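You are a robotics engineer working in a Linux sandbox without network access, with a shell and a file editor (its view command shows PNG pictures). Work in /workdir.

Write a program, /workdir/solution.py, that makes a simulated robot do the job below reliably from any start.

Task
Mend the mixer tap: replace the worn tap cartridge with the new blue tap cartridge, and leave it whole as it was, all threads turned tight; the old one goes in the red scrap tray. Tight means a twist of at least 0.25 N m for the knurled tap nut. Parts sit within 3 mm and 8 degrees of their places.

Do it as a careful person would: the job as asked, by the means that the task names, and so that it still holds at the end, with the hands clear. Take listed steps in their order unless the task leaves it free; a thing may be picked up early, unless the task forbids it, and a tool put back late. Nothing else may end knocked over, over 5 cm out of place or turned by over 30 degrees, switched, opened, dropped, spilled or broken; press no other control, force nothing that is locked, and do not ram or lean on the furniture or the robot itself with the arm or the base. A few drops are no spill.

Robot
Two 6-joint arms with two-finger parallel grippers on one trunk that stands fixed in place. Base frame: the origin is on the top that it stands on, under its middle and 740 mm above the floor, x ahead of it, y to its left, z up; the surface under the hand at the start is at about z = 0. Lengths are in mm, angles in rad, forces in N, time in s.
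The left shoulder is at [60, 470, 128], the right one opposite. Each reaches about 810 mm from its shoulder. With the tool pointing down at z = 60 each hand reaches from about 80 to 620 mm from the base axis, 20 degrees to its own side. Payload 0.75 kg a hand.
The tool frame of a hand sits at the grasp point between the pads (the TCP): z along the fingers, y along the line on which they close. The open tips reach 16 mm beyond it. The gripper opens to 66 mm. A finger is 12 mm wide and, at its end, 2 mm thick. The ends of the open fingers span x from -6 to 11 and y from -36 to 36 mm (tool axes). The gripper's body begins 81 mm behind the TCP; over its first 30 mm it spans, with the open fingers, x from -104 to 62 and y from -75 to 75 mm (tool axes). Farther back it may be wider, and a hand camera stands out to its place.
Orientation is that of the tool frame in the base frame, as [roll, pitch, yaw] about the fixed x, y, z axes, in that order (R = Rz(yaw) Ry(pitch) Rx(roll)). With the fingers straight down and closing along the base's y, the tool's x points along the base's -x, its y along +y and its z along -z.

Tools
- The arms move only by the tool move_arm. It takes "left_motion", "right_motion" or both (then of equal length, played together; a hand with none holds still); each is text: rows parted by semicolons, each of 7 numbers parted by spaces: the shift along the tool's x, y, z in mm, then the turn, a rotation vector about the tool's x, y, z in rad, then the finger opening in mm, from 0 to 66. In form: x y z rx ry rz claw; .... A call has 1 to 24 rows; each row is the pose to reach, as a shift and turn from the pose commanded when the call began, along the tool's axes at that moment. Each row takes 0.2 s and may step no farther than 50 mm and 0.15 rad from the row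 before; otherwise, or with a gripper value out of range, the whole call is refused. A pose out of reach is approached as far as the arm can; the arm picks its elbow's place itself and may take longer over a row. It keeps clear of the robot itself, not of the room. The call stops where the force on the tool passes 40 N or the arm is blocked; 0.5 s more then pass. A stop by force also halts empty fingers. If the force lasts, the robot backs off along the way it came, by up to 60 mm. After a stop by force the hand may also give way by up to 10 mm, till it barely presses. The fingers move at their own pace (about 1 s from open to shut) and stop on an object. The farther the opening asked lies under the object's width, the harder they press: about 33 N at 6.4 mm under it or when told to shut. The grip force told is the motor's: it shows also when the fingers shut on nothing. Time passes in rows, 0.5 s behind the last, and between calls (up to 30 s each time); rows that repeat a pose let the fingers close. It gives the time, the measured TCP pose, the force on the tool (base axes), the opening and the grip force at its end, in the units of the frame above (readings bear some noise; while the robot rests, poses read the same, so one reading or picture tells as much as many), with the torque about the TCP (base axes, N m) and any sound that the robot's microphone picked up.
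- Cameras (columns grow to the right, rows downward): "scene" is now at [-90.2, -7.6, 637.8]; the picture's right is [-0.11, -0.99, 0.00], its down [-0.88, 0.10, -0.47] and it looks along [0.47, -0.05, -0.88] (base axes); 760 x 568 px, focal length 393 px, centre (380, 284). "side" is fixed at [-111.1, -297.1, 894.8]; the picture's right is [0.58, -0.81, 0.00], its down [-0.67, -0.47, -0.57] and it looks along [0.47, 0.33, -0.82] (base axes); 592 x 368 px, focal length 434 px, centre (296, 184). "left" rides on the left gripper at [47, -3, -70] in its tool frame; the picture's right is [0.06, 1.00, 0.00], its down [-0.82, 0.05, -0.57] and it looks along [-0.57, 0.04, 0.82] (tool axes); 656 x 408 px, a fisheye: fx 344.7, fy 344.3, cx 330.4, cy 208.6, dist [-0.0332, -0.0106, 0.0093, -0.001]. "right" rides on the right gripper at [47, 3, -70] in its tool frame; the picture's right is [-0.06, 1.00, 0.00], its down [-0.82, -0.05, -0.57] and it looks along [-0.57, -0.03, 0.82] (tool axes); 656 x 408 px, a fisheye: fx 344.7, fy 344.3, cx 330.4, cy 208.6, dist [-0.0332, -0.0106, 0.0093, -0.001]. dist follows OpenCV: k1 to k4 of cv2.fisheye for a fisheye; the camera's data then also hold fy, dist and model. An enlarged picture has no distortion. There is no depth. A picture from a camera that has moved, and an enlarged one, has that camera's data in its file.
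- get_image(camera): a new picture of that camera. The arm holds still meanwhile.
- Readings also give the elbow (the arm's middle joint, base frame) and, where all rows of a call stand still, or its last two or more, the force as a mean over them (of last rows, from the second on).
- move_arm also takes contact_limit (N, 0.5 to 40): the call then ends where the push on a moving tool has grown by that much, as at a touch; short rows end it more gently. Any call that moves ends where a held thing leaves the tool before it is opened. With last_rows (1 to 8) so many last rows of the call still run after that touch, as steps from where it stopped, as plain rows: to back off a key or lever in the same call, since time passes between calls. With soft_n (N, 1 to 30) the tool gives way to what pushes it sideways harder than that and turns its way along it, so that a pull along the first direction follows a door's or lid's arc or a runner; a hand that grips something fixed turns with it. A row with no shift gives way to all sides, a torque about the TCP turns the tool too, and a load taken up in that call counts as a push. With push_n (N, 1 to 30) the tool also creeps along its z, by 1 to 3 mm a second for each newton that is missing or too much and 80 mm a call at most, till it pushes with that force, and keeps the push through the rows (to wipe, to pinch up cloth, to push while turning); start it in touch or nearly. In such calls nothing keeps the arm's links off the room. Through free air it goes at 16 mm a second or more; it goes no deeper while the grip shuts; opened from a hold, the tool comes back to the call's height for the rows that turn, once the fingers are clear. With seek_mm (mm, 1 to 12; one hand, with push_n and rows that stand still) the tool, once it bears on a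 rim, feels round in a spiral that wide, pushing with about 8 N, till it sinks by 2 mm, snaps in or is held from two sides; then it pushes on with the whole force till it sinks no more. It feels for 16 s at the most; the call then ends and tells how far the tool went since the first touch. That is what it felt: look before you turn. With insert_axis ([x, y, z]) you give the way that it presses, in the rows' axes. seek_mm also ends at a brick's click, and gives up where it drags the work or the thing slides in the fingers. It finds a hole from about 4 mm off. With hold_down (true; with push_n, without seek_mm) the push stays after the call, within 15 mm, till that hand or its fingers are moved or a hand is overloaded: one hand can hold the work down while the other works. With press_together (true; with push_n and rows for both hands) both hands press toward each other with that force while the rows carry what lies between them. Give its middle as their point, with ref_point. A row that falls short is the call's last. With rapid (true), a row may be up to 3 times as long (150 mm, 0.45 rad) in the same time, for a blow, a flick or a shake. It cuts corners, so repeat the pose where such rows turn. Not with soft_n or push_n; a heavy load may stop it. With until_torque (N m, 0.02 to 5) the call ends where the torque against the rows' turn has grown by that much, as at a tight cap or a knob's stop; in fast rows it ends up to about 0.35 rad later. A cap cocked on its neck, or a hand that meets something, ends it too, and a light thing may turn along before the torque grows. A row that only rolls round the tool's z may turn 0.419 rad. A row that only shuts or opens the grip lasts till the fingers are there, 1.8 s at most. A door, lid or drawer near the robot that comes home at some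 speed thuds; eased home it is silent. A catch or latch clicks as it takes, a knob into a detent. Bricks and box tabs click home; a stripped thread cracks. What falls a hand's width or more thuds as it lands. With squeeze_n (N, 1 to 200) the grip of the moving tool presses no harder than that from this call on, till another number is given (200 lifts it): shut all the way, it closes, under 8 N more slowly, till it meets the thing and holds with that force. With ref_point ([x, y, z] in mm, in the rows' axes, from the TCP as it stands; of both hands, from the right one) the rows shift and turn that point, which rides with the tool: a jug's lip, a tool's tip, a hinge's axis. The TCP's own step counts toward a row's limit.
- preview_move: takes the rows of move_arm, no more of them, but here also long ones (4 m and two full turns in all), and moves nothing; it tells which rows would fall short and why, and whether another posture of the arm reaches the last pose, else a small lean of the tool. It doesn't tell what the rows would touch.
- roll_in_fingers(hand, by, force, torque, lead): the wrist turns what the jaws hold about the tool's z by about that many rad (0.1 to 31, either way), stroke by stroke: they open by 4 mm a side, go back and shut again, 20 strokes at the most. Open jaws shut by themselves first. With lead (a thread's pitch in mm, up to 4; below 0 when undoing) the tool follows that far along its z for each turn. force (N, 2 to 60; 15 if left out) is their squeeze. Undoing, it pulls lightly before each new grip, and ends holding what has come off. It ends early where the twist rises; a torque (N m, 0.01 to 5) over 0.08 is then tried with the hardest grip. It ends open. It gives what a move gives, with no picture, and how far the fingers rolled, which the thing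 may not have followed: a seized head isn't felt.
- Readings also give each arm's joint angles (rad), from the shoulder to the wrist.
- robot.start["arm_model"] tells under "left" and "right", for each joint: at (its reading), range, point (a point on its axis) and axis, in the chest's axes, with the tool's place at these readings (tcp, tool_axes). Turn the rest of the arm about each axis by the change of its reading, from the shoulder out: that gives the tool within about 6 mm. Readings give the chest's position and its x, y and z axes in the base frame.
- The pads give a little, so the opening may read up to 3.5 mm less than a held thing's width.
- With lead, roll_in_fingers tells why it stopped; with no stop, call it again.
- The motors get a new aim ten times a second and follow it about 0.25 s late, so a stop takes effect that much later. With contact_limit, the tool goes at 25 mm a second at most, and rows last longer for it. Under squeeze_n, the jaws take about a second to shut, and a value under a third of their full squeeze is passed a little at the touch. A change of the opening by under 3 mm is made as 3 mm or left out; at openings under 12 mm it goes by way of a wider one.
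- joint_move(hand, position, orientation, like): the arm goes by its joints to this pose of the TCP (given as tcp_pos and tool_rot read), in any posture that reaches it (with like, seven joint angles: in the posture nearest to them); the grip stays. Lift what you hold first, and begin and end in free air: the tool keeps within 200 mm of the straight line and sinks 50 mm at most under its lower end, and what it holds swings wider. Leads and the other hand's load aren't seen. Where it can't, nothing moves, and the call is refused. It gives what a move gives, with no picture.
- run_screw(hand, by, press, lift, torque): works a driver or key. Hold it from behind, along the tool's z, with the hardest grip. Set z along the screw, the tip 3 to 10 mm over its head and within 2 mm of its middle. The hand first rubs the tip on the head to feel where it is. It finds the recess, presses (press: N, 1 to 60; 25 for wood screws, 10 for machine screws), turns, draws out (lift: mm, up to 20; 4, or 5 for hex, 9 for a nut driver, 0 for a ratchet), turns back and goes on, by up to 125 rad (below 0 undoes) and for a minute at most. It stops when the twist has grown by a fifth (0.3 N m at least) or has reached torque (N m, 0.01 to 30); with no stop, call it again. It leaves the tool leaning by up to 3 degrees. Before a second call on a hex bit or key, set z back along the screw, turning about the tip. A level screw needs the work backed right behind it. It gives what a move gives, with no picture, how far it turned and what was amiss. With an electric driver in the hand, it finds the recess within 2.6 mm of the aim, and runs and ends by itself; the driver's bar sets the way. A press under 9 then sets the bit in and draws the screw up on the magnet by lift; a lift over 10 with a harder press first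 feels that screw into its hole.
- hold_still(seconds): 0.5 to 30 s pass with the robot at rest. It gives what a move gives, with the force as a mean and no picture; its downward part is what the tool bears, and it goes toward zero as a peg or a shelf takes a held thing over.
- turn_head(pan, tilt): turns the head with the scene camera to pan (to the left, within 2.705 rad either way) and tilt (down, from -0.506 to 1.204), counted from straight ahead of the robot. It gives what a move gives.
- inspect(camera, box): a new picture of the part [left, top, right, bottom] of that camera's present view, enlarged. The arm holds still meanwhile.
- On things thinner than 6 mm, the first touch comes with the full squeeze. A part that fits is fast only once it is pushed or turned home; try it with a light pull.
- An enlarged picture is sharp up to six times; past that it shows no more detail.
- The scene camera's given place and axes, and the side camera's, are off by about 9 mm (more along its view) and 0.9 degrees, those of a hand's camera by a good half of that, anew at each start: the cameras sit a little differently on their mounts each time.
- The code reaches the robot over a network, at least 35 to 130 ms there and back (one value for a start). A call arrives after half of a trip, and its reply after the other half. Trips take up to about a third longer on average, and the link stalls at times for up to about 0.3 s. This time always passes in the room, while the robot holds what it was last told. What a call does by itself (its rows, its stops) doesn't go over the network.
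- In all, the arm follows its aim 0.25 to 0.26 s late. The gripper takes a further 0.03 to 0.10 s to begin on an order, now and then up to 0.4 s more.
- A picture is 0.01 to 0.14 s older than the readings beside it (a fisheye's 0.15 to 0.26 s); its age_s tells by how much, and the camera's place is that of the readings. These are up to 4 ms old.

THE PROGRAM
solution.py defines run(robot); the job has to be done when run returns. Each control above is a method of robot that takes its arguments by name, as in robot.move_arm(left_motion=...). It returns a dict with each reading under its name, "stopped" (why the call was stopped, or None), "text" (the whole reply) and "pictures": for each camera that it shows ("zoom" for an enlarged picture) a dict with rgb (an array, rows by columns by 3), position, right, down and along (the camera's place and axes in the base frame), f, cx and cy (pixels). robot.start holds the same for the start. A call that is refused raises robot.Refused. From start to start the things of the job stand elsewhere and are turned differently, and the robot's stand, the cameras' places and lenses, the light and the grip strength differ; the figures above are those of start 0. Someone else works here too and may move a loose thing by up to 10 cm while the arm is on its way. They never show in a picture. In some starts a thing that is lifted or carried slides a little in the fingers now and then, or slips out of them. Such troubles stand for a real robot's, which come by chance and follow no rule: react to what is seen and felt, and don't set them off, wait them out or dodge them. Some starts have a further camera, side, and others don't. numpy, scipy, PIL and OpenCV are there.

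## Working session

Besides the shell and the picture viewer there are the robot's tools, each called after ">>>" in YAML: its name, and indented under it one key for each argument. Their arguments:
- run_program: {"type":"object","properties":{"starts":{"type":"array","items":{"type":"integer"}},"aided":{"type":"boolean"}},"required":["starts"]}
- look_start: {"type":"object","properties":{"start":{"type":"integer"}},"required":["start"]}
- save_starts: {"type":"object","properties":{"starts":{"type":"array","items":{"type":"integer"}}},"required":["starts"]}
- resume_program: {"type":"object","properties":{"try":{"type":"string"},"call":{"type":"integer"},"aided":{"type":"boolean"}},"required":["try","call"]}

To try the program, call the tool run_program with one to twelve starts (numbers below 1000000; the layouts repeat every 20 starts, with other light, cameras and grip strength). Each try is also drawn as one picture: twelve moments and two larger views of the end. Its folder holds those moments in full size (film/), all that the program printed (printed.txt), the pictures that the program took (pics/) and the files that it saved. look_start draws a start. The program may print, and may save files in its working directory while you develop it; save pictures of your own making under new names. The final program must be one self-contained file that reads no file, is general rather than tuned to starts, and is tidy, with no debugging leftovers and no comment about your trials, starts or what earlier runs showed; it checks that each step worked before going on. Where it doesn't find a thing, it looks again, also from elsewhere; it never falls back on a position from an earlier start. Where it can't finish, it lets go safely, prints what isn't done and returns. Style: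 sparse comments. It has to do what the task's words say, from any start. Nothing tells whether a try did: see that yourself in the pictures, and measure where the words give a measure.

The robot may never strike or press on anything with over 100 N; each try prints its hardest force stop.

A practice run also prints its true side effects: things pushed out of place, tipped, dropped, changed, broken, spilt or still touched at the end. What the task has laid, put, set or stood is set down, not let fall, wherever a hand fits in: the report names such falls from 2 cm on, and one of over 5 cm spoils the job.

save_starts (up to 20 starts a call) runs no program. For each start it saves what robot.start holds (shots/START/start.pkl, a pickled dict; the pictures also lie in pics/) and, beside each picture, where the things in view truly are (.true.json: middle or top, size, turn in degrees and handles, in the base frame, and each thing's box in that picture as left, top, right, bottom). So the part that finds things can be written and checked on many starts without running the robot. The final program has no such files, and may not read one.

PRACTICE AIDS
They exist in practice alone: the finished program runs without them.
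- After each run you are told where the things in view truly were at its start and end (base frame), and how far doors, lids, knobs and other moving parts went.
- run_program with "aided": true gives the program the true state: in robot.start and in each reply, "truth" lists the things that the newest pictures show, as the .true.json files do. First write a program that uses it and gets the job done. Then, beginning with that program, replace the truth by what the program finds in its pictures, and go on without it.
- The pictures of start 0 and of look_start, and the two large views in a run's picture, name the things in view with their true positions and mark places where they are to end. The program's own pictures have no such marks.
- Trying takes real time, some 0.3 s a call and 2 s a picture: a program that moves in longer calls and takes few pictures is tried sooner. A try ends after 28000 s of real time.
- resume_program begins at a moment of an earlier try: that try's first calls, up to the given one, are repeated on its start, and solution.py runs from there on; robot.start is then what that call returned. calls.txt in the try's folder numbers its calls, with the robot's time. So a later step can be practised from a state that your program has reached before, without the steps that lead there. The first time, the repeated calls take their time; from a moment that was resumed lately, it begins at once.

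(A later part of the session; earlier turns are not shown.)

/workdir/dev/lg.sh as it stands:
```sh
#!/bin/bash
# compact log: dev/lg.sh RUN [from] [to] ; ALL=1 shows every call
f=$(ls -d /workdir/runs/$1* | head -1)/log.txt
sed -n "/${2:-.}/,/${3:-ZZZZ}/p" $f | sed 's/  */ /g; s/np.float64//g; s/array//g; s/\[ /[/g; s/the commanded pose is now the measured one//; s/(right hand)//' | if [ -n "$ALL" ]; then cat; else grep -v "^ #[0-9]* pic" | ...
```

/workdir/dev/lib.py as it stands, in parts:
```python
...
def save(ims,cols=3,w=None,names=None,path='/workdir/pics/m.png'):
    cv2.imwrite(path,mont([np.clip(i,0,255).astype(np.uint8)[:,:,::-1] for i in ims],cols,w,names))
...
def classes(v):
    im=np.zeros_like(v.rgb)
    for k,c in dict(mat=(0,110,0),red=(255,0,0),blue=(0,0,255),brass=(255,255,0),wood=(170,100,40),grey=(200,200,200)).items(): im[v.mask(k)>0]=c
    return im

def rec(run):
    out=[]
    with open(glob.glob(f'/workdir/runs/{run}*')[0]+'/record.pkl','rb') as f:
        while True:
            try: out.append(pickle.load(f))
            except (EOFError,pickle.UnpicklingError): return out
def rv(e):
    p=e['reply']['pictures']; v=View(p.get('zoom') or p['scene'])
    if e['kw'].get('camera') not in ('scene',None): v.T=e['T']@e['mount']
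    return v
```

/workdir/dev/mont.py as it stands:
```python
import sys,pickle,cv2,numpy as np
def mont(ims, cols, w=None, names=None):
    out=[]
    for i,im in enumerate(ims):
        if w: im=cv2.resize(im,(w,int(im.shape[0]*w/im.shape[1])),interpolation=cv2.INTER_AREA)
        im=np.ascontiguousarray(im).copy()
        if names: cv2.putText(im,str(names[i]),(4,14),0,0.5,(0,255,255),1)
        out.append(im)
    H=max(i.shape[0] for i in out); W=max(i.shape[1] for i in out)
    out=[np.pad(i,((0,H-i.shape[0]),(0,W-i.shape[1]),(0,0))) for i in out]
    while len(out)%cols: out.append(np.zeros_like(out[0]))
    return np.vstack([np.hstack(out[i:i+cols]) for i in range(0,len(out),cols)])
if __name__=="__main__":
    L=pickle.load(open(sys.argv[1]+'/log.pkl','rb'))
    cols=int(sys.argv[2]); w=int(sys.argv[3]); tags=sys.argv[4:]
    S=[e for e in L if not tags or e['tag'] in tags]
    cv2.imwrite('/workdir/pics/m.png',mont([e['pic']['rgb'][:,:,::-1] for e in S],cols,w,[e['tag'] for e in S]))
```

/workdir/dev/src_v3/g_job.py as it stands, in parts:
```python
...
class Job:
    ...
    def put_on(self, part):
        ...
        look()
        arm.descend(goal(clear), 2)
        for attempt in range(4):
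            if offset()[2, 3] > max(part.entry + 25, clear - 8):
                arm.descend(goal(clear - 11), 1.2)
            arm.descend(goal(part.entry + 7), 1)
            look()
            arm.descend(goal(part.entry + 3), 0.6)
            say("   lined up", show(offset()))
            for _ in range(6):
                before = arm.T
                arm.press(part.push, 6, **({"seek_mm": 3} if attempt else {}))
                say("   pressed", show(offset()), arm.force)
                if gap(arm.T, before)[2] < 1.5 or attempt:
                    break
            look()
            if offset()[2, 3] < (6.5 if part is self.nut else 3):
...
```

```bash
cd /workdir; for s in 0 2 3 4 5 6; do echo "== $s"; dev/odd.sh 016_start$s; done
```

```text
== 0

 search blue cartridge [225.96 -187.12 25. ] [(0, (0.72)), (0, (0.69)), (0, (0.66)), (1, (0.2)), (1, (0.21)), (1, (0.11))] [228.9 -186.6 -0.5 | -1.2 0.4 -176.1] TRUE c=230 -185 40 foot=0 yaw=-82 tilt=0  > TAK lever  > TAK dome  > TAK ring  > TAK nut  > SCR worn cartridge  > PUT blue cartridge
 grasp right [0.0 0.0 0.0 | 0.0 0.0 -180.0] [7, 30, 0]
 lug [0.4 0.97 0.1 0.03]
 grasp right [0.0 0.0 0.0 | 0.0 0.0 90.0] [7, 30, 0]
 lug [0.97 0.1 0.02 0.4 ]
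 lug [0.85 0.03 0.4 0.02]  > PUT nut
 twists [0. 0.08 0.26 0.42 0.53] 0.05
 tight True  > PUT ring
 ! stuck [0.5 0.8 7.9 | -0.2 -0.3 -0.2]
 #394 t=480.8 r 6 [0. 0. 0. 0. 0. 0. 0.] {'push_n': 4, 'insert_axis': array([-0.03, -0.04, 1. ]), 'seek_mm': 3} p=[348.6, -149.3, 161.6] w=28.1 the right tool went since the first touch: [0.5, -0.1, 0.1]  > PUT dome  > PUT lever
== 2

 search blue cartridge [165.04 -234.5 25. ] [(0, (0.82)), (0, (0.74)), (0, (0.59)), (1, (0.22)), (1, (0.17)), (1, (0.18))] [168.2 -234.1 -0.7 | -1.2 0.5 -103.5] TRUE c=170 -232 40 foot=0 yaw=-101 tilt=0  > TAK lever  > TAK dome  > TAK ring  > TAK nut  > SCR worn cartridge  > PUT blue cartridge
 lug [0.63 0.03 0.1 0.02]  > PUT nut
 ! stuck [1.0 2.9 12.4 | -0.3 -1.4 -0.3]
 #290 t=352.5 r 6 [0. 0. 0. 0. 0. 0. 0.] {'push_n': 6, 'insert_axis': array([-0.02, -0.02, 1. ]), 'seek_mm': 3} p=[198.9, -103.2, 132.9] w=48.8 the right tool went since the first touch: [-0.1, 0.0, -3.9]
 in hand nut [0.6 -0.1 4.7 | 0.1 0.5 0.0] 0.71 at [0.1 0.1 121.2 | 0.4 -0.1 0.0] TRUE c=0 0 135 foot=121 yaw=-79 tilt=0
 twists [0. -0.05 0.19 0.47] 0.05
 tight True  > PUT ring  > PUT dome
 ! stuck [1.0 3.3 44.1 | -0.3 -1.2 -0.0]
 #424 t=511.2 r 6 [0. 0. 0. 0. 0. 0. 0.] {'push_n': 5, 'insert_axis': array([-0.02, 0. , 1. ]), 'seek_mm': 3} p=[200.9, -101.8, 144.2] w=54.4 the right tool went since the first touch: [0.2, 0.1, -42.7] | stoppe  > PUT lever
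== 3

 search blue cartridge [105.98 -258.78 25. ] [(0, (0.7)), (0, (0.71)), (0, (0.7)), (1, (0.15)), (1, (0.13)), (1, (0.18))] [110.3 -258.1 -0.8 | -1.5 0.8 26.5] TRUE c=111 -261 40 foot=0 yaw=26 tilt=0  > TAK lever  > TAK dome  > TAK ring  > TAK nut  > SCR worn cartridge  > PUT blue cartridge
 lug [0.44 0.02 0.1 0.02]  > PUT nut
 twists [0. -0.1 0.12 0.4 0.48] 0.045
 tight True  > PUT ring
 ! stuck [0.3 1.0 7.7 | -0.1 -0.0 -0.0]
 #368 t=446.9 r 6 [0. 0. 0. 0. 0. 0. 0.] {'push_n': 4, 'insert_axis': array([0.04, -0.03, 1. ]), 'seek_mm': 3} p=[245.7, -40.1, 160.9] w=28.1 the right tool went since the first touch: [0.0, 0.0, -8.1] | stopped  > PUT dome
 on table dome [204.0 -218.5 1.1 | 0.0 -0.1 -0.9] 0.0 TRUE c=299 -233 31 foot=0 yaw=2 tilt=0
 search dome [87.09 -163.65 25. ] [(0, (0.08)), (1, (0.15)), (1, (0.11)), (1, (0.1)), (2, (0.07))] None TRUE c=299 -233 31 foot=0 yaw=2 tilt=0
 search dome [193.61 -59.22 25. ] [(0, (0.08)), (1, (0.15)), (1, (0.11)), (1, (0.1)), (2, (0.07)), (0, (0.12)), (1, (0.49)), (1, (0.41)), (1, (0.23)), (2, (0.18))] [204.4 -41.9 18.1 | 0.0 1.4 -91.6] TRUE c=299 -
 search dome [262.97 -59.66 25. ] [(0, (0.08)), (1, (0.15)), (1, (0.11)), (1, (0.1)), (2, (0.07)), (0, (0.12)), (1, (0.49)), (1, (0.41)), (1, (0.23)), (2, (0.18)), (0, (0.26)), (1, (0.44)), (1, (0.38)), (1, (0.1
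 <run_path>.Trouble: the dome is out of reach
== 4

 search blue cartridge [111.15 -321.78 25. ] [(0, (0.72)), (0, (0.72)), (0, (0.63)), (1, (0.2)), (1, (0.21)), (1, (0.11))] [115.6 -321.1 -1.3 | -1.4 1.0 101.5] TRUE c=119 -321 40 foot=0 yaw=-81 tilt=0  > TAK lever
 #37 t=39.7 r 14 [30.57 -160.62 173.6 -0. -0.2 -0.04 0. ] p=[244.5, -163.8, 159.6] w=0.0 heard: thud | stopped in row 7 (right hand): the held thing left the tool; 
 ! LOST lever [-9.8 -109.5 156.9 | 9.9 -0.3 177.8]
 search lever [290.15 -233.71 25. ] [(0, (0.27)), (0, (0.16)), (0, (0.27)), (1, (0.12)), (1, (0.11)), (1, (0.08)), (2, (0.62)), (2, (0.22)), (2, (0.26))] [271.8 -243.3 2.4 | -1.0 1.1 14.5] TRUE c=310 -235 10 foo
 grasp right [1.5 0.0 24.4 | -0.0 0.0 180.0] [31, 48, np.int64(2)]
 in hand lever [-1.3 -0.0 16.6 | 0.2 -0.2 179.4] 0.62 at [30.3 -201.0 49.2 | 0.9 1.3 -165.6] TRUE c=60 -193 39 foot=28 yaw=15 tilt=180
 in hand lever [-1.2 0.1 16.3 | 0.2 -0.4 179.3] 0.7 at [-52.9 -179.5 49.7 | 1.2 0.9 179.9] TRUE c=-21 -179 39 foot=28 yaw=1 tilt=179
 grasp right [8.4 0.0 21.5 | -41.1 -0.0 0.0] [31, 48, np.int64(1)]
 on table lever [189.2 -219.5 -0.2 | 2.1 -0.7 -2.6] 0.54 TRUE c=225 -224 10 foot=0 yaw=0 tilt=180
 on table lever [189.8 -220.0 -0.4 | 2.3 -0.8 -2.3] 0.5 TRUE c=225 -224 10 foot=0 yaw=0 tilt=180
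 in hand lever [3.7 -0.1 16.8 | -40.3 -0.1 -0.1] 0.59 at [-57.0 -179.9 48.7 | -3.5 0.9 178.2] TRUE c=-26 -182 38 foot=27 yaw=0 tilt=180
 in hand lever [2.3 0.2 18.4 | -40.1 0.0 0.8] 0.54 at [-50.3 -159.7 47.7 | 57.3 -0.4 3.3] TRUE c=-47 -155 86 foot=34 yaw=1 tilt=86
 grasp right [-7.6 -0.0 22.1 | 39.9 0.0 0.0] [31, 48, np.int64(0)]
 on table lever [198.2 -194.1 8.1 | 6.3 -1.0 -0.8] 0.52 TRUE c=204 -199 51 foot=0 yaw=1 tilt=90
 on table lever [199.8 -194.2 7.7 | 4.7 -1.1 -5.3] 0.26 TRUE c=204 -199 51 foot=0 yaw=1 tilt=90
 search lever [201.6 -202.24 25. ] [(0, (0.13)), (0, (0.14)), (0, (0.08)), (1, (0.44)), (1, (0.3)), (1, (0.38)), (2, (0.19)), (2, (0.16)), (2, (0.0))] None TRUE c=204 -199 51 foot=0 yaw=1 tilt=90
 search lever [249.31 -222.64 25. ] [(0, (0.13)), (0, (0.14)), (0, (0.08)), (1, (0.44)), (1, (0.3)), (1, (0.38)), (2, (0.19)), (2, (0.16)), (2, (0.0)), (0, (0.11)), (0, (0.11)), (0, (0.0)), (1, (0.22)), (1, (0.2
 search lever [147.98 306.5 25. ] [(0, (0.13)), (0, (0.14)), (0, (0.08)), (1, (0.44)), (1, (0.3)), (1, (0.38)), (2, (0.19)), (2, (0.16)), (2, (0.0)), (0, (0.11)), (0, (0.11)), (0, (0.0)), (1, (0.22)), (1, (0.27)
 search lever [196.65 -205.05 25. ] [(0, (0.15)), (0, (0.1)), (0, (0.09)), (1, (0.35)), (1, (0.26)), (1, (0.36)), (2, (0.17)), (2, (0.16)), (2, (0.22))] None TRUE c=204 -199 51 foot=0 yaw=1 tilt=90
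 search lever [241.75 -228.03 25. ] [(0, (0.15)), (0, (0.1)), (0, (0.09)), (1, (0.35)), (1, (0.26)), (1, (0.36)), (2, (0.17)), (2, (0.16)), (2, (0.22)), (0, (0.1)), (0, (0.1)), (0, (0.0)), (1, (0.25)), (1, (0.14
 search lever [207.18 -202.54 25. ] [(0, (0.11)), (0, (0.0)), (0, (0.11)), (1, (0.35)), (1, (0.38)), (1, (0.23)), (2, (0.14)), (2, (0.17)), (2, (0.07))] None TRUE c=204 -199 51 foot=0 yaw=1 tilt=90
 search lever [256.55 -219.23 25. ] [(0, (0.11)), (0, (0.0)), (0, (0.11)), (1, (0.35)), (1, (0.38)), (1, (0.23)), (2, (0.14)), (2, (0.17)), (2, (0.07)), (0, (0.15)), (0, (0.08)), (0, (0.14)), (1, (0.25)), (1, (0
 search lever [199.53 -198.81 25. ] [(0, (0.11)), (0, (0.12)), (0, (0.11)), (1, (0.31)), (1, (0.42)), (1, (0.3)), (2, (0.12)), (2, (0.16)), (2, (0.1))] None TRUE c=204 -199 51 foot=0 yaw=1 tilt=90
 search lever [242.69 -219.52 25. ] [(0, (0.11)), (0, (0.12)), (0, (0.11)), (1, (0.31)), (1, (0.42)), (1, (0.3)), (2, (0.12)), (2, (0.16)), (2, (0.1)), (0, (0.13)), (0, (0.14)), (0, (0.0)), (1, (0.31)), (1, (0.2
 <run_path>.Trouble: the lever was not found
== 5

 search blue cartridge [128.89 -107.6 25. ] [(0, (0.73)), (0, (0.69)), (0, (0.55)), (1, (0.14)), (1, (0.11)), (1, (0.16))] [131.5 -107.4 -0.2 | -1.0 0.1 140.3] TRUE c=134 -106 40 foot=0 yaw=-133 tilt=0  > TAK lever
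 sight NO BOARD tool [2.3 0.6 207.7 | 0.4 0.5 -0.1]  > TAK dome  > TAK ring  > TAK nut
 in hand nut [1.7 -0.3 -4.5 | -0.7 1.5 -0.0] 0.81 at [3.6 -1.9 189.3 | -0.8 1.5 -0.4] TRUE c=3 -1 203 foot=189 yaw=15 tilt=2
 in hand nut [1.7 -0.4 -4.5 | -0.7 1.7 -0.0] 0.82 at [-99.0 -122.7 32.1 | -1.1 -1.6 -0.3] TRUE c=-105 -117 46 foot=31 yaw=16 tilt=2  > SCR worn cartridge
 #240 t=298.5 l 6 [-1.17 -0.43 -30. -0. -0. -0. 0. ] p=[131.9, -14.7, 100.4] w=0.0 stopped in row 6 (left hand): the held thing left the tool; 
 ! LOST worn cartridge [-114.9 130.8 100.3 | 0.7 -0.1 179.2]
 search worn cartridge [137.48 -2.03 25. ] [(0, (0.66)), (0, (0.7)), (0, (0.7)), (1, (0.13)), (1, (0.11)), (1, (0.12))] [140.4 -0.6 -0.3 | -0.9 -0.3 -88.4] TRUE c=140 -1 40 foot=0 yaw=-1 tilt=0  > PUT blue cartridge
 grasp right [0.0 0.0 0.0 | 0.0 0.0 -180.0] [7, 17, 0]
 lug [0.4 0.95 0.4 0.02]
 grasp right [0.0 0.0 0.0 | 0.0 0.0 90.0] [7, 30, 0]
 lug [0.96 0.2 0.02 0.4 ]
 in hand blue cartridge [2.0 -0.2 0.9 | 0.5 0.2 -90.9] 0.35 at [-122.3 50.4 21.9 | 0.4 2.8 -136.0] TRUE c=-120 61 64 foot=23 yaw=-134 tilt=1
 in hand blue cartridge [1.6 -0.3 -9.6 | 0.5 0.3 -89.8] 0.24 at [-122.7 50.2 11.4 | 0.5 2.8 -134.9] TRUE c=-120 61 64 foot=23 yaw=-134 tilt=1
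 in hand blue cartridge [1.4 -0.3 -10.7 | 0.9 0.4 -89.2] 0.24 at [-122.8 50.2 10.3 | 0.8 2.5 -134.4] TRUE c=-120 61 64 foot=23 yaw=-134 tilt=1
 #301 t=370.2 r 18 [37.21 33.29 -87.47 -0.04 0. -1.74 0. ] p=[125.9, -87.2, 180.1] w=0.0 stopped in row 7 (right hand): the held thing left the tool; 
 ! LOST blue cartridge [-121.4 62.5 180.5 | 0.3 -2.3 149.4]
 search blue cartridge [138.99 -65.97 25. ] [(0, (0.7)), (0, (0.71)), (0, (0.65)), (1, (0.17)), (1, (0.15)), (1, (0.25))] [144.9 -68.4 -0.0 | -1.0 0.1 -137.0] TRUE c=147 -67 40 foot=0 yaw=-137 tilt=0
 lug [0.4 0.02 0.4 0.03]
 ! stuck [2.1 3.8 24.3 | -1.3 -1.8 0.1]
 #363 t=456.7 r 6 [0. 0. 0. 0. 0. 0. 0.] {'push_n': 12, 'insert_axis': array([-0.04, -0.02, 1. ]), 'seek_mm': 3} p=[247.8, -154.2, 169.4] w=7.0 the right tool went since the first touch: [0.0, -1.8, 0.1]  > PUT nut
 on table nut [152.9 -271.4 -0.3 | -0.3 0.3 0.3] 0.0 TRUE c=68 -288 14 foot=0 yaw=14 tilt=0
 search nut [61.99 -285.27 25. ] [(0, (0.79)), (1, (0.26)), (1, (0.26)), (1, (0.18)), (2, (0.43))] [67.2 -287.5 -0.1 | -0.6 -0.0 0.2] TRUE c=68 -288 14 foot=0 yaw=14 tilt=0
 #390 t=486.8 r 1 [0.16 -1.33 3.07 0. -0. -0. 65. ] p=[54.8, -304.3, 50.1] w=66.1 right hand out of reach, approached as far as the arm can: row 1 (row 1: the arm would meet the robot's body; short by 4.0 mm and
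 #392 t=487.8 r 2 [-2.95 -0.58 17.27 -0. -0.01 0. 65. ] p=[54.8, -304.5, 49.9] w=66.1 right hand out of reach, approached as far as the arm can: row 1 (row 1: the arm would meet the robot's body; short by 8.0 mm
 #394 t=488.8 r 2 [-2.91 -0.4 17.1 -0. -0.01 0. 65. ] p=[54.8, -304.7, 49.8] w=66.1 right hand out of reach, approached as far as the arm can: row 1 (row 1: the arm would meet the robot's body; short by 8.0 mm a
 search nut [61.94 -285.31 25. ] [(0, (0.8)), (1, (0.23)), (1, (0.25)), (1, (0.22)), (2, (0.44))] [67.2 -287.5 -0.0 | -0.6 -0.0 0.2] TRUE c=68 -288 14 foot=0 yaw=14 tilt=0
 #407 t=506.9 r 1 [-2.86 -0.4 7.48 0. -0. -0. 65. ] p=[51.3, -306.5, 60.1] w=65.5 right hand out of reach, approached as far as the arm can: row 1 (row 1: the arm would meet the robot's body; short by 8.0 mm and
 #409 t=507.9 r 3 [-6.4 1.78 27.53 0.01 -0.01 0.01 65. ] p=[51.3, -306.5, 59.7] w=65.5 right hand out of reach, approached as far as the arm can: row 1 (row 1: the arm would meet the robot's body; short by 10.0 
 #411 t=508.8 r 3 [-6.37 1.55 26.7 0. -0.01 0.01 65. ] p=[51.3, -306.7, 59.6] w=65.5 right hand out of reach, approached as far as the arm can: row 1 (row 1: the arm would meet the robot's body; short by 9.0 mm 
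 search nut [61.93 -285.3 25. ] [(0, (0.78)), (1, (0.23)), (1, (0.27)), (1, (0.19)), (2, (0.43))] [67.2 -287.5 -0.1 | -0.6 -0.0 0.2] TRUE c=68 -288 14 foot=0 yaw=14 tilt=0
 #425 t=527.6 r 1 [0.11 -0.37 4.36 -0.01 -0. -0. 65. ] p=[54.2, -305.6, 54.8] w=65.2 right hand out of reach, approached as far as the arm can: row 1 (row 1: the arm would meet the robot's body; short by 4.0 mm 
 #427 t=528.6 r 2 [-3.33 1.18 21.77 -0.01 -0.01 0. 65. ] p=[54.2, -305.7, 54.7] w=65.2 right hand out of reach, approached as far as the arm can: row 1 (row 1: the arm would meet the robot's body; short by 11.0 
 #429 t=529.6 r 2 [-3.31 1.35 21.61 -0.01 -0.01 -0. 65. ] p=[54.2, -305.9, 54.5] w=65.2 right hand out of reach, approached as far as the arm can: row 1 (row 1: the arm would meet the robot's body; short by 11.0
 search nut [61.99 -285.27 25. ] [(0, (0.78)), (1, (0.24)), (1, (0.25)), (1, (0.23)), (2, (0.43))] [67.2 -287.6 -0.1 | -0.6 -0.0 0.2] TRUE c=68 -288 14 foot=0 yaw=14 tilt=0
 #443 t=548.4 r 1 [-0.65 -0.82 4.04 -0. 0. 0. 65. ] p=[53.3, -305.4, 52.4] w=65.0 right hand out of reach, approached as far as the arm can: row 1 (row 1: the arm would meet the robot's body; short by 4.0 mm and
 #445 t=549.5 r 2 [-4.33 0.67 19.79 -0.01 -0.01 0. 65. ] p=[53.3, -305.6, 52.3] w=65.0 right hand out of reach, approached as far as the arm can: row 1 (row 1: the arm would meet the robot's body; short by 12.0 
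 #447 t=550.4 r 2 [-4.31 0.86 19.45 -0.01 -0.01 0. 65. ] p=[53.5, -305.3, 51.4] w=65.0 right hand out of reach, approached as far as the arm can: row 1 (row 1: the arm would meet the robot's body; short by 8.0 m
 search nut [61.98 -285.27 25. ] [(0, (0.78)), (1, (0.23)), (1, (0.26)), (1, (0.2)), (2, (0.42))] [67.2 -287.5 -0.0 | -0.6 -0.0 0.2] TRUE c=68 -288 14 foot=0 yaw=14 tilt=0
 #463 t=570.7 r 1 [0.2 -1.09 2.95 -0. -0. 0. 65. ] p=[53.7, -304.9, 49.3] w=65.2 right hand out of reach, approached as far as the arm can: row 1 (row 1: the arm would meet the robot's body; short by 4.0 mm and 
 #465 t=571.8 r 2 [-4.03 -0.17 16.51 -0. -0.01 0. 65. ] p=[53.7, -305.1, 49.2] w=65.2 right hand out of reach, approached as far as the arm can: row 1 (row 1: the arm would meet the robot's body; short by 8.0 mm
 #467 t=572.7 r 2 [-3.98 0.22 16.24 -0.01 -0.01 0. 65. ] p=[53.7, -305.2, 49.1] w=65.2 right hand out of reach, approached as far as the arm can: row 1 (row 1: the arm would meet the robot's body; short by 8.0 m
 search nut [62.01 -285.3 25. ] [(0, (0.79)), (1, (0.23)), (1, (0.25)), (1, (0.21)), (2, (0.43))] [67.2 -287.6 -0.1 | -0.6 -0.0 0.2] TRUE c=68 -288 14 foot=0 yaw=14 tilt=0
 #482 t=592.3 r 1 [-0.48 0.16 4.37 -0.01 -0. -0. 65. ] p=[53.8, -304.9, 51.9] w=65.2 right hand out of reach, approached as far as the arm can: row 1 (row 1: the arm would meet the robot's body; short by 3.0 mm 
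 #484 t=593.3 r 2 [-4. 0.38 19.07 -0.01 -0. -0. 65. ] p=[53.9, -305.0, 51.7] w=65.2 right hand out of reach, approached as far as the arm can: row 1 (row 1: the arm would meet the robot's body; short by 11.0 mm 
 #486 t=594.3 r 2 [-3.79 0.28 18.57 -0.01 -0. -0. 65. ] p=[53.9, -305.2, 51.6] w=65.2 right hand out of reach, approached as far as the arm can: row 1 (row 1: the arm would meet the robot's body; short by 9.0 mm
 search nut [61.95 -285.26 25. ] [(0, (0.79)), (1, (0.22)), (1, (0.25)), (1, (0.22)), (2, (0.43))] [67.2 -287.6 -0.1 | -0.6 0.0 0.2] TRUE c=68 -288 14 foot=0 yaw=14 tilt=0
 #500 t=612.9 r 1 [-0.3 0.13 3.93 0. -0. -0. 65. ] p=[55.1, -306.1, 52.5] w=64.7 right hand out of reach, approached as far as the arm can: row 1 (row 1: the arm would meet the robot's body; short by 3.0 mm and 
 #502 t=613.9 r 2 [-2.33 0.97 19.8 0. -0.01 -0. 65. ] p=[55.1, -306.3, 52.3] w=64.7 right hand out of reach, approached as far as the arm can: row 1 (row 1: the arm would meet the robot's body; short by 9.0 mm a
 #504 t=614.9 r 2 [-2.26 1.21 19.6 0.01 -0.01 -0. 65. ] p=[55.2, -306.1, 51.2] w=64.7 right hand out of reach, approached as far as the arm can: row 1 (row 1: the arm would meet the robot's body; short by 9.0 mm
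 search nut [61.87 -285.26 25. ] [(0, (0.78)), (1, (0.24)), (1, (0.26)), (1, (0.21)), (2, (0.42))] [67.2 -287.6 -0.1 | -0.6 -0.0 0.2] TRUE c=68 -288 14 foot=0 yaw=14 tilt=0
 #519 t=634.8 r 1 [0.66 -0.8 3.63 0. -0. -0. 65. ] p=[55.2, -305.0, 51.9] w=65.2 right hand out of reach, approached as far as the arm can: row 1 (row 1: the arm would meet the robot's body; short by 3.0 mm and 
 #521 t=635.8 r 2 [-2.23 0.13 19.01 0. -0.01 -0. 65. ] p=[55.2, -305.2, 51.7] w=65.2 right hand out of reach, approached as far as the arm can: row 1 (row 1: the arm would meet the robot's body; short by 9.0 mm 
 #523 t=636.8 r 2 [-2.22 0.35 18.9 0.01 -0.01 -0. 65. ] p=[55.2, -305.4, 51.6] w=65.2 right hand out of reach, approached as far as the arm can: row 1 (row 1: the arm would meet the robot's body; short by 9.0 mm
 search nut [61.91 -285.23 25. ] [(0, (0.77)), (1, (0.23)), (1, (0.24)), (1, (0.21)), (2, (0.4))] [67.2 -287.6 -0.1 | -0.6 0.0 0.2] TRUE c=68 -288 14 foot=0 yaw=14 tilt=0
 #538 t=656.2 r 1 [0.28 -0.79 3.2 -0. -0. 0. 65. ] p=[55.8, -304.9, 50.7] w=65.5 right hand out of reach, approached as far as the arm can: row 1 (row 1: the arm would meet the robot's body; short by 4.0 mm and 
 #540 t=657.2 r 2 [-1.95 -0.3 17.85 -0. -0.01 0. 65. ] p=[55.8, -305.0, 50.5] w=65.5 right hand out of reach, approached as far as the arm can: row 1 (row 1: the arm would meet the robot's body; short by 9.0 mm 
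 #542 t=658.4 r 2 [-1.94 -0.12 17.74 -0. -0.01 0. 65. ] p=[55.7, -305.5, 49.8] w=65.5 right hand out of reach, approached as far as the arm can: row 1 (row 1: the arm would meet the robot's body; short by 9.0 mm
 <run_path>.Trouble: the nut could not be picked up
== 6

 search blue cartridge [188.56 -231.86 25. ] [(0, (0.76)), (0, (0.73)), (0, (0.76)), (1, (0.25)), (1, (0.23)), (1, (0.14))] [191.9 -230.0 -0.4 | -1.5 0.6 153.3] TRUE c=189 -231 40 foot=0 yaw=64 tilt=0  > TAK lever  > TAK dome  > TAK ring  > TAK nut  > SCR worn cartridge  > PUT blue cartridge
 lug [0.13 0.03 0.4 0.73]
 grasp right [0.0 0.0 0.0 | 0.0 0.0 90.0] [7, 30, 0]
 lug [0.82 0.1 0.02 0.4 ]
 lug [0.7 0.03 0.4 0.02]  > PUT nut
 twists [0. -0.2 0. 0.33 0.56] 0.055
 tight True  > PUT ring  > PUT dome  > PUT lever
 ! stuck [0.8 3.8 12.9 | -0.7 -2.6 0.4]
 #497 t=622.8 r 6 [0. 0. 0. 0. 0. 0. 0.] {'push_n': 18, 'insert_axis': array([-0.07, -0.02, 1. ]), 'seek_mm': 3} p=[197.8, -101.9, 187.5] w=31.0 the right tool went since the first touch: [0.7, 0.1, 0.0]
```

```bash
cd /workdir && for s in 0 2 3 5 6; do echo "== $s"; grep -h -E "^PUT|lined up|pressed|stuck" runs/016_start$s/log.txt | sed 's/  */ /g' | cut -c1-110 | awk '{printf "%s%s", ($1=="PUT"?"\n":" ; "), $0}' | sed 's/| [^]]*\]/]/g; s/pressed/p/g; s/lined up/L/g' | cut -c1-420; echo; done
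```

```text
== 0

PUT ON blue cartridge ;  L [0.4 -0.1 30.8 ] ;  p [-0.2 0.2 3.1 ] [4.9 4.9 1.1] ;  p [0.8 1.4 -2.5 ] [ 0.6 0. 15.5] ;  p [1.1 1.7 -2.5 ] [ 0.2 0.7 15. ]
PUT ON nut ;  L [-0.4 -0.2 16.5 ] ;  p [0.1 0.2 6.5 ] [-0.8 0.6 14.1] ;  p [0.1 0.2 6.6 ] [ 0.6 -0.3 10.1]
PUT ON ring ;  L [-0.7 -0.3 11.2 ] ;  p [0.2 0.8 8.4 ] [ 2.2 1.3 10. ] ;  p [0.1 0.7 8.3 ] [ 0. -0.5 4.7] ; ! stuck [0.5 0.8 7.9 ] ;  L [-0.1 -0.4 13.2 ] ;  p [0.2 -0.5 -0.4 ] [-0.3 -2.7 5. ]
PUT ON dome ;  L [0.2 0.1 48.0 ] ;  p [-0.0 -0.0 33.7 ] [2.1 2.5 2. ] ;  p [-0.3 -0.3 19.5 ] [0.9 2.1 2.9] ;  p [-0.5 -0.6 2.0 ] [0.8 1. 2.4] ;  p [0.6 0.1 -0.4 ] [-1.4 -1.7 4. ] ;  p [0.6 0.1 -0.4 ] [ 0.1 -0.2 6.6]
PUT ON lever ;  L [0.2 -0.2 15.8 ] ;  p [-0.1 0.2 2.5 ] [ 0.1 -1.6 16.8] ;  p [0.2 -0.2 1.1 ] [-0.9 -2.7 18.9]

== 2

PUT ON blue cartridge ;  L [-0.3 -0.1 29.1 ] ;  p [1.0 0.1 4.6 ] [0.3 1.7 2. ] ;  p [2.0 1.6 -1.8 ] [-0.1 -0.9 14.8] ;  p [2.1 1.5 -1.8 ] [ 0.2 -1.1 13.9]
PUT ON nut ;  L [0.9 3.0 16.3 ] ;  p [0.9 3.6 13.3 ] [-0.4 -2.2 5.1] ;  p [0.7 3.2 12.9 ] [-1. -4.4 5.3] ; ! stuck [1.0 2.9 12.4 ] ;  L [0.1 0.6 16.6 ] ;  p [0.7 -0.8 1.1 ] [-1.3 -3. 3.2]
PUT ON ring ;  L [-0.3 -0.5 12.4 ] ;  p [0.7 -0.2 4.6 ] [0.2 1.4 2.4] ;  p [0.4 -0.1 0.9 ] [ 0.3 -0.1 4.8] ;  p [0.4 -0.1 0.9 ] [-0.9 -0.4 4. ]
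PUT ON dome ;  L [0.0 -0.1 45.2 ] ;  p [1.6 3.3 45.0 ] [1.3 3.3 8.1] ; ! stuck [1.0 3.3 44.1 ] ;  L [-0.3 -1.0 44.1 ] ;  p [1.0 0.1 0.4 ] [-0.3 -1.7 0.4]
PUT ON lever ;  L [0.0 -1.6 15.5 ] ;  p [1.3 -0.4 0.7 ] [-1.4 -6.1 19.8] ;  p [1.4 -0.4 0.5 ] [-1.7 -5.4 17. ]

== 3

PUT ON blue cartridge ;  L [-0.4 0.5 29.9 ] ;  p [0.6 0.1 1.4 ] [1.5 5.4 1.7] ;  p [0.9 1.6 -1.3 ] [ 0.6 1. 14.1] ;  p [1.0 1.7 -1.3 ] [ 0.5 -0.5 12.8]
PUT ON nut ;  L [1.0 -0.4 13.9 ] ;  p [-0.1 -0.3 4.8 ] [ 0. 1.1 12.2] ;  p [-0.0 -0.3 4.9 ] [0.6 1.7 7.2]
PUT ON ring ;  L [-0.4 -0.3 13.2 ] ;  p [0.1 1.3 8.1 ] [ 0.7 0.5 11.3] ;  p [0.3 0.8 7.6 ] [-0.4 -2.4 13.3] ; ! stuck [0.3 1.0 7.7 ] ;  L [0.9 -0.2 13.5 ] ;  p [0.9 0.7 -0.5 ] [1.2 2.3 1.4]
PUT ON dome

== 5

PUT ON blue cartridge ;  L [0.3 0.2 31.0 ] ;  p [2.4 3.8 24.6 ] [-0.9 -0.9 14.1] ;  p [2.4 3.9 24.6 ] [ 0.1 -0.7 14. ] ; ! stuck [2.1 3.8 24.3 ] ;  L [-0.2 -0.1 29.2 ] ;  p [1.0 -0.0 -0.3 ] [-0.6 6.7 9.8]
PUT ON nut

== 6

PUT ON blue cartridge ;  L [-0.0 0.1 29.4 ] ;  p [0.4 0.6 6.6 ] [0.6 2.7 2.5] ;  p [0.7 2.3 -0.8 ] [-0.7 -1.7 16.7] ;  p [0.7 2.3 -0.7 ] [-0.8 -2.6 13.4]
PUT ON nut ;  L [0.3 0.2 17.3 ] ;  p [0.0 -0.0 4.1 ] [-2. -1.6 10.9] ;  p [0.0 -0.0 4.1 ] [-0.7 -2.4 9.4]
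PUT ON ring ;  L [-0.2 -0.2 13.6 ] ;  p [0.3 0.5 4.4 ] [0.8 0.9 2.7] ;  p [0.0 0.7 -0.3 ] [-0.5 1. 6.2] ;  p [0.1 0.7 -0.3 ] [-0.6 1.8 5.6]
PUT ON dome ;  L [-0.3 -0.4 46.3 ] ;  p [0.2 -0.1 32.6 ] [2.8 5.9 2. ] ;  p [0.3 0.4 21.7 ] [0.6 4.3 1.9] ;  p [0.1 0.6 10.2 ] [0. 1.3 2.2] ;  p [0.5 0.9 0.3 ] [ 0.6 0.7 15.4] ;  p [0.6 0.9 0.3 ] [-0.8 -0.7 13.3]
PUT ON lever ;  L [-0.8 -0.4 15.8 ] ;  p [0.5 3.3 12.7 ] [-0.5 -1.5 20.5] ;  p [0.7 3.7 12.7 ] [-1.5 -1.1 19.1] ; ! stuck [0.8 3.8 12.9 ] ;  L [-0.3 0.1 16.3 ] ;  p [1.0 0.3 0.5 ] [-7.4 -3.6 12. ]
```

```bash
cd /workdir && ALL=1 W=260 dev/lg.sh 016_start2 "PUT ON dome" "PUT ON lever" | sed -n '18,70p'
```

```text
 on table dome [103.1 -248.6 -2.3 | -0.0 0.2 -1.0] 0.78 TRUE c=102 -247 31 foot=0 yaw=1 tilt=0
 #386 t=473.6 r 2 [0. 0. 0. 0. 0. 0. 0.] p=[107.7, -243.1, 44.6] w=54.4 g=32.8 F=[-0.3, -1.2, 3.7] T=[0.17, -0.05, -0.02] 
 #387 t=475.4 r 6 [0.61 -0.02 -30.05 -0. 0. -0. 0. ] p=[105.9, -245.9, 67.2] w=54.4 g=33.1 F=[0.8, 1.3, -5.0] T=[0.12, 0.03, -0.06] 
 #388 pic {'camera': 'right', 'box': [110, 0, 550, 240]}
 in hand dome [-0.1 -0.1 0.7 | -0.0 0.0 -0.0] 0.63 at [-92.3 -145.1 21.2 | 0.3 1.8 -0.4] TRUE c=-95 -141 53 foot=22 yaw=0 tilt=2
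 #389 t=479.0 r 14 [-86.31 139.83 -188.8 -0.03 -0. -0.02 0. ] p=[197.1, -103.1, 256.0] w=54.4 g=33.5 F=[-2.2, -5.2, -3.7] T=[0.09, -0.09, -0.01] 
 #390 pic {'camera': 'right', 'box': [110, 0, 550, 240]}
 sight jump [0.35 -0.33 -0.05] tool [-0.1 -2.2 259.0 | -0.1 -0.6 -0.1]
 in hand dome [-0.2 -0.2 0.6 | -0.0 0.1 -0.0] 0.74 at [-2.2 -1.8 211.5 | -0.1 -0.6 -0.1] TRUE c=-3 -2 243 foot=212 yaw=0 tilt=1
 #391 t=480.1 r 1 [-2.38 2.2 3.26 0.01 0. -0. 0. ] p=[199.3, -101.7, 252.7] w=54.4 g=32.9 F=[-2.7, -4.6, -2.6] T=[-0.13, 0.01, -0.03] 
 #392 t=480.8 r 1 [-0.24 0.73 6.98 0.01 0. 0.01 0. ] p=[200.5, -99.2, 249.1] w=54.4 g=33.4 F=[0.6, 1.7, 2.6] T=[-0.13, 0.03, 0.03] 
 #393 t=481.6 r 1 [0.98 -1.8 7.4 0.01 0. 0. 0. ] p=[199.9, -100.5, 240.0] w=54.4 g=32.4 F=[-0.1, 1.9, 1.9] T=[-0.07, 0.06, 0.03] 
 #394 t=482.3 r 1 [0.41 -0.51 5.3 -0. -0. -0. 0. ] p=[199.9, -100.9, 231.7] w=54.4 g=32.7 F=[0.5, 3.4, 2.1] T=[-0.13, -0.01, 0.03] 
 #395 t=483.1 r 1 [0.48 -0.15 2.99 -0.01 -0. -0. 0. ] p=[200.7, -100.7, 226.2] w=54.4 g=33.4 F=[2.8, 4.9, 2.7] T=[-0.13, 0.1, 0.03] 
 #396 t=483.8 r 1 [1.41 -0.43 -1.49 -0.01 -0. -0. 0. ] p=[200.0, -101.5, 226.0] w=54.4 g=33.3 F=[2.5, 6.2, 1.6] T=[-0.1, -0.01, -0.02] 
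 #397 t=484.8 r 2 [0.36 0.38 16.59 -0.01 -0. 0. 0. ] p=[198.9, -101.3, 209.7] w=54.4 g=33.1 F=[2.6, 6.9, 1.8] T=[-0.11, 0.11, -0.01] 
 #398 t=485.5 r 1 [-0.47 -0.03 7.28 0.01 0. 0. 0. ] p=[199.1, -101.2, 205.3] w=54.4 g=32.7 F=[2.3, 4.7, 1.8] T=[-0.12, -0.02, 0.01] 
 #399 t=486.3 r 1 [-0.25 -0.18 6.87 0.01 0.01 0. 0. ] p=[198.7, -102.3, 202.3] w=54.4 g=32.7 F=[1.7, 1.2, 2.5] T=[-0.11, 0.04, 0.01] 
 #400 t=487.1 r 1 [-0.63 0.93 5.87 0.01 0. 0. 0. ] p=[198.9, -101.8, 197.3] w=54.4 g=32.6 F=[0.7, 0.0, 1.9] T=[-0.13, 0.05, 0.01] 
 #401 pic {'camera': 'right', 'box': [110, 0, 550, 240]}
 sight jump [-0.31 0.61 1.27] tool [1.5 0.3 201.6 | -0.2 -0.5 0.3]
 in hand dome [-0.1 -0.2 0.5 | -0.1 0.1 -0.0] 0.7 at [-0.4 0.5 154.1 | -0.3 -0.4 0.3] TRUE c=-1 0 184 foot=153 yaw=0 tilt=1
 #402 t=488.2 r 1 [-0.65 -0.25 4.06 0.01 0. 0. 0. ] p=[198.7, -100.8, 194.0] w=54.4 g=32.9 F=[0.4, -0.3, 0.1] T=[0.07, -0.06, -0.01] 
 #403 t=489.0 r 1 [-0.85 -1.26 2.76 0. -0. -0. 0. ] p=[198.6, -101.9, 191.1] w=54.4 g=32.4 F=[0.2, 1.8, 2.7] T=[-0.09, 0.08, -0.01] 
 #404 t=489.7 r 1 [-0.89 -0.14 0.85 -0. -0.01 0. 0. ] p=[199.7, -102.5, 187.6] w=54.4 g=32.4 F=[0.6, 3.2, 1.7] T=[-0.08, 0.11, 0.0] 
 #405 t=490.6 r 1 [0.3 0.41 -2.62 -0.01 -0. 0. 0. ] p=[199.9, -103.2, 187.6] w=54.4 g=32.8 F=[0.6, -0.5, -0.4] T=[-0.12, 0.1, 0.0] 
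 #406 t=491.3 r 1 [0.51 1.1 -2.63 -0.01 -0. -0. 0. ] p=[200.2, -102.9, 187.6] w=54.4 g=33.0 F=[-0.9, -1.8, -2.8] T=[0.1, -0.01, -0.01] 
 #407 t=492.1 r 1 [0.8 0.8 -2.62 -0.01 0. -0. 0. ] p=[199.9, -102.4, 187.7] w=54.4 g=33.0 F=[0.6, -1.0, -4.0] T=[0.11, -0.1, 0.01] 
 #408 t=492.8 r 1 [0.48 0.31 -2.52 -0.01 0. -0. 0. ] p=[199.5, -101.9, 188.4] w=54.4 g=33.0 F=[0.1, 0.4, -2.9] T=[-0.07, -0.02, 0.02] 
 lined up [0.0 -0.1 45.2 | 0.0 0.3 0.1]
 #409 t=494.6 r 6 [0. 0. 0. 0. 0. 0. 0.] {'push_n': 5, 'insert_axis': ([-0.02, -0. , 1. ])} p=[200.7, -99.7, 188.2] w=54.4 g=32.5 F=[1.3, 3.3, 8.1] T=[-0.38, 0.12, 0.01] 
 pressed [1.6 3.3 45.0 | -0.5 -1.1 0.1] [1.3 3.3 8.1]
 #410 pic {'camera': 'right', 'box': [110, 0, 550, 240]}
 sight jump [-0.42 -0.05 -0.9 ] tool [2.9 2.4 191.6 | -0.3 -1.2 -0.0]
 in hand dome [-0.1 -0.1 0.6 | 0.0 0.1 -0.0] 0.67 at [1.0 3.3 144.1 | -0.3 -1.2 -0.0] TRUE c=0 3 175 foot=144 yaw=0 tilt=1
! stuck [1.0 3.3 44.1 | -0.3 -1.2 -0.0]
 #411 t=496.1 r 3 [0.91 -1.97 -13.89 0.02 0.01 -0. 0. ] p=[197.7, -104.1, 196.2] w=54.4 g=32.6 F=[-0.4, -3.1, -3.8] T=[0.16, 0.01, 0.02] 
 #412 pic {'camera': 'right', 'box': [110, 0, 550, 240]}
 sight jump [0.52 -0.07 -0.39] tool [0.5 -2.2 199.1 | 0.4 0.2 -0.0]
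 in hand dome [-0.2 -0.1 0.6 | 0.1 0.1 -0.0] 0.67 at [-2.1 -2.4 151.7 | 0.5 0.2 -0.1] TRUE c=-3 -2 183 foot=152 yaw=0 tilt=0
 #413 t=497.1 r 1 [-1.71 2.23 0.69 -0. -0.01 -0. 0. ] p=[199.1, -102.8, 198.5] w=54.4 g=33.0 F=[-3.1, -5.6, -2.5] T=[0.0, 0.05, 0.0] 
 #414 t=497.9 r 1 [-0.36 0.9 3.05 0. -0. -0. 0. ] p=[199.7, -100.8, 197.9] w=54.4 g=32.5 F=[-0.7, -1.8, 0.1] T=[-0.14, 0.09, 0.01] 
 #415 t=498.6 r 1 [0.22 -1.13 2.45 0.01 -0. -0. 0. ] p=[201.1, -100.7, 197.0] w=54.4 g=32.9 F=[0.1, 0.8, 2.1] T=[-0.13, 0.07, -0.03] 
 #416 t=499.4 r 1 [1.64 -1.23 1.57 0.01 0.01 -0. 0. ] p=[200.4, -101.9, 194.9] w=54.4 g=33.6 F=[-0.3, 0.9, 1.2] T=[0.01, 0.0, -0.01] 
 #417 pic {'camera': 'right', 'box': [110, 0, 550, 240]}
 sight jump [-0.07 -0.07 0.64] tool [3.1 0.0 198.5 | -0.3 -0.1 -0.1]
 in hand dome [-0.1 -0.1 0.5 | -0.0 0.1 -0.0] 0.69 at [1.2 -0.1 151.1 | -0.3 0.0 -0.1] TRUE c=0 0 182 foot=151 yaw=0 tilt=0
 #418 t=500.6 r 1 [0.92 0.03 3.06 -0. 0.01 -0. 0. ] p=[199.8, -102.9, 192.8] w=54.4 g=33.2 F=[1.5, 1.0, 3.2] T=[-0.11, 0.04, 0.02] 
 #419 t=501.3 r 1 [0.35 1.04 1.95 -0.01 0. -0. 0. ] p=[198.8, -101.8, 190.7] w=54.4 g=32.9 F=[-0.5, -1.3, 1.9] T=[-0.14, -0.02, 0.02] 
 #420 t=502.1 r 1 [-0.63 -0.07 -0.16 -0.01 -0. 0. 0. ] p=[199.0, -101.5, 188.8] w=54.4 g=32.8 F=[0.8, 2.6, 1.9] T=[-0.16, 0.01, 0.01] 
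 #421 t=502.9 r 1 [-0.39 -0.39 -2.05 -0. -0. 0. 0. ] p=[198.9, -101.0, 187.1] w=54.4 g=32.8 F=[2.6, 5.0, 0.8] T=[-0.1, 0.13, 0.03] 
 #422 t=503.6 r 1 [-0.47 -0.91 -3.74 -0. 0. 0. 0. ] p=[198.1, -102.2, 187.0] w=54.4 g=33.3 F=[0.1, 3.4, -1.2] T=[0.09, -0.13, -0.01] 
 #423 t=504.4 r 1 [-1.26 0.3 -3.88 -0.01 -0. -0. 0. ] p=[199.3, -102.5, 187.9] w=54.4 g=32.3 F=[-0.4, 0.8, -3.1] T=[0.09, -0.08, 0.01] 
```

```bash
cd /workdir && cat > dev/v1.py <<'E'
exec(open('/workdir/dev/lib.py').read())
R=rec('016_start3')
es=[e for e in R[1:] if e['name']=='get_image'][-1]
v=rv(es); print(es['n'])
R4=rec('016_start4'); e4=[e for e in R4[1:] if e['name']=='get_image']; print([e['n'] for e in e4])
v4=rv(e4[-4])
save([v.rgb,classes(v),v4.rgb,classes(v4)],2)
E
python dev/v1.py
```

```text
386
[7, 11, 12, 15, 36, 44, 67, 94, 123, 129, 134, 139]
```

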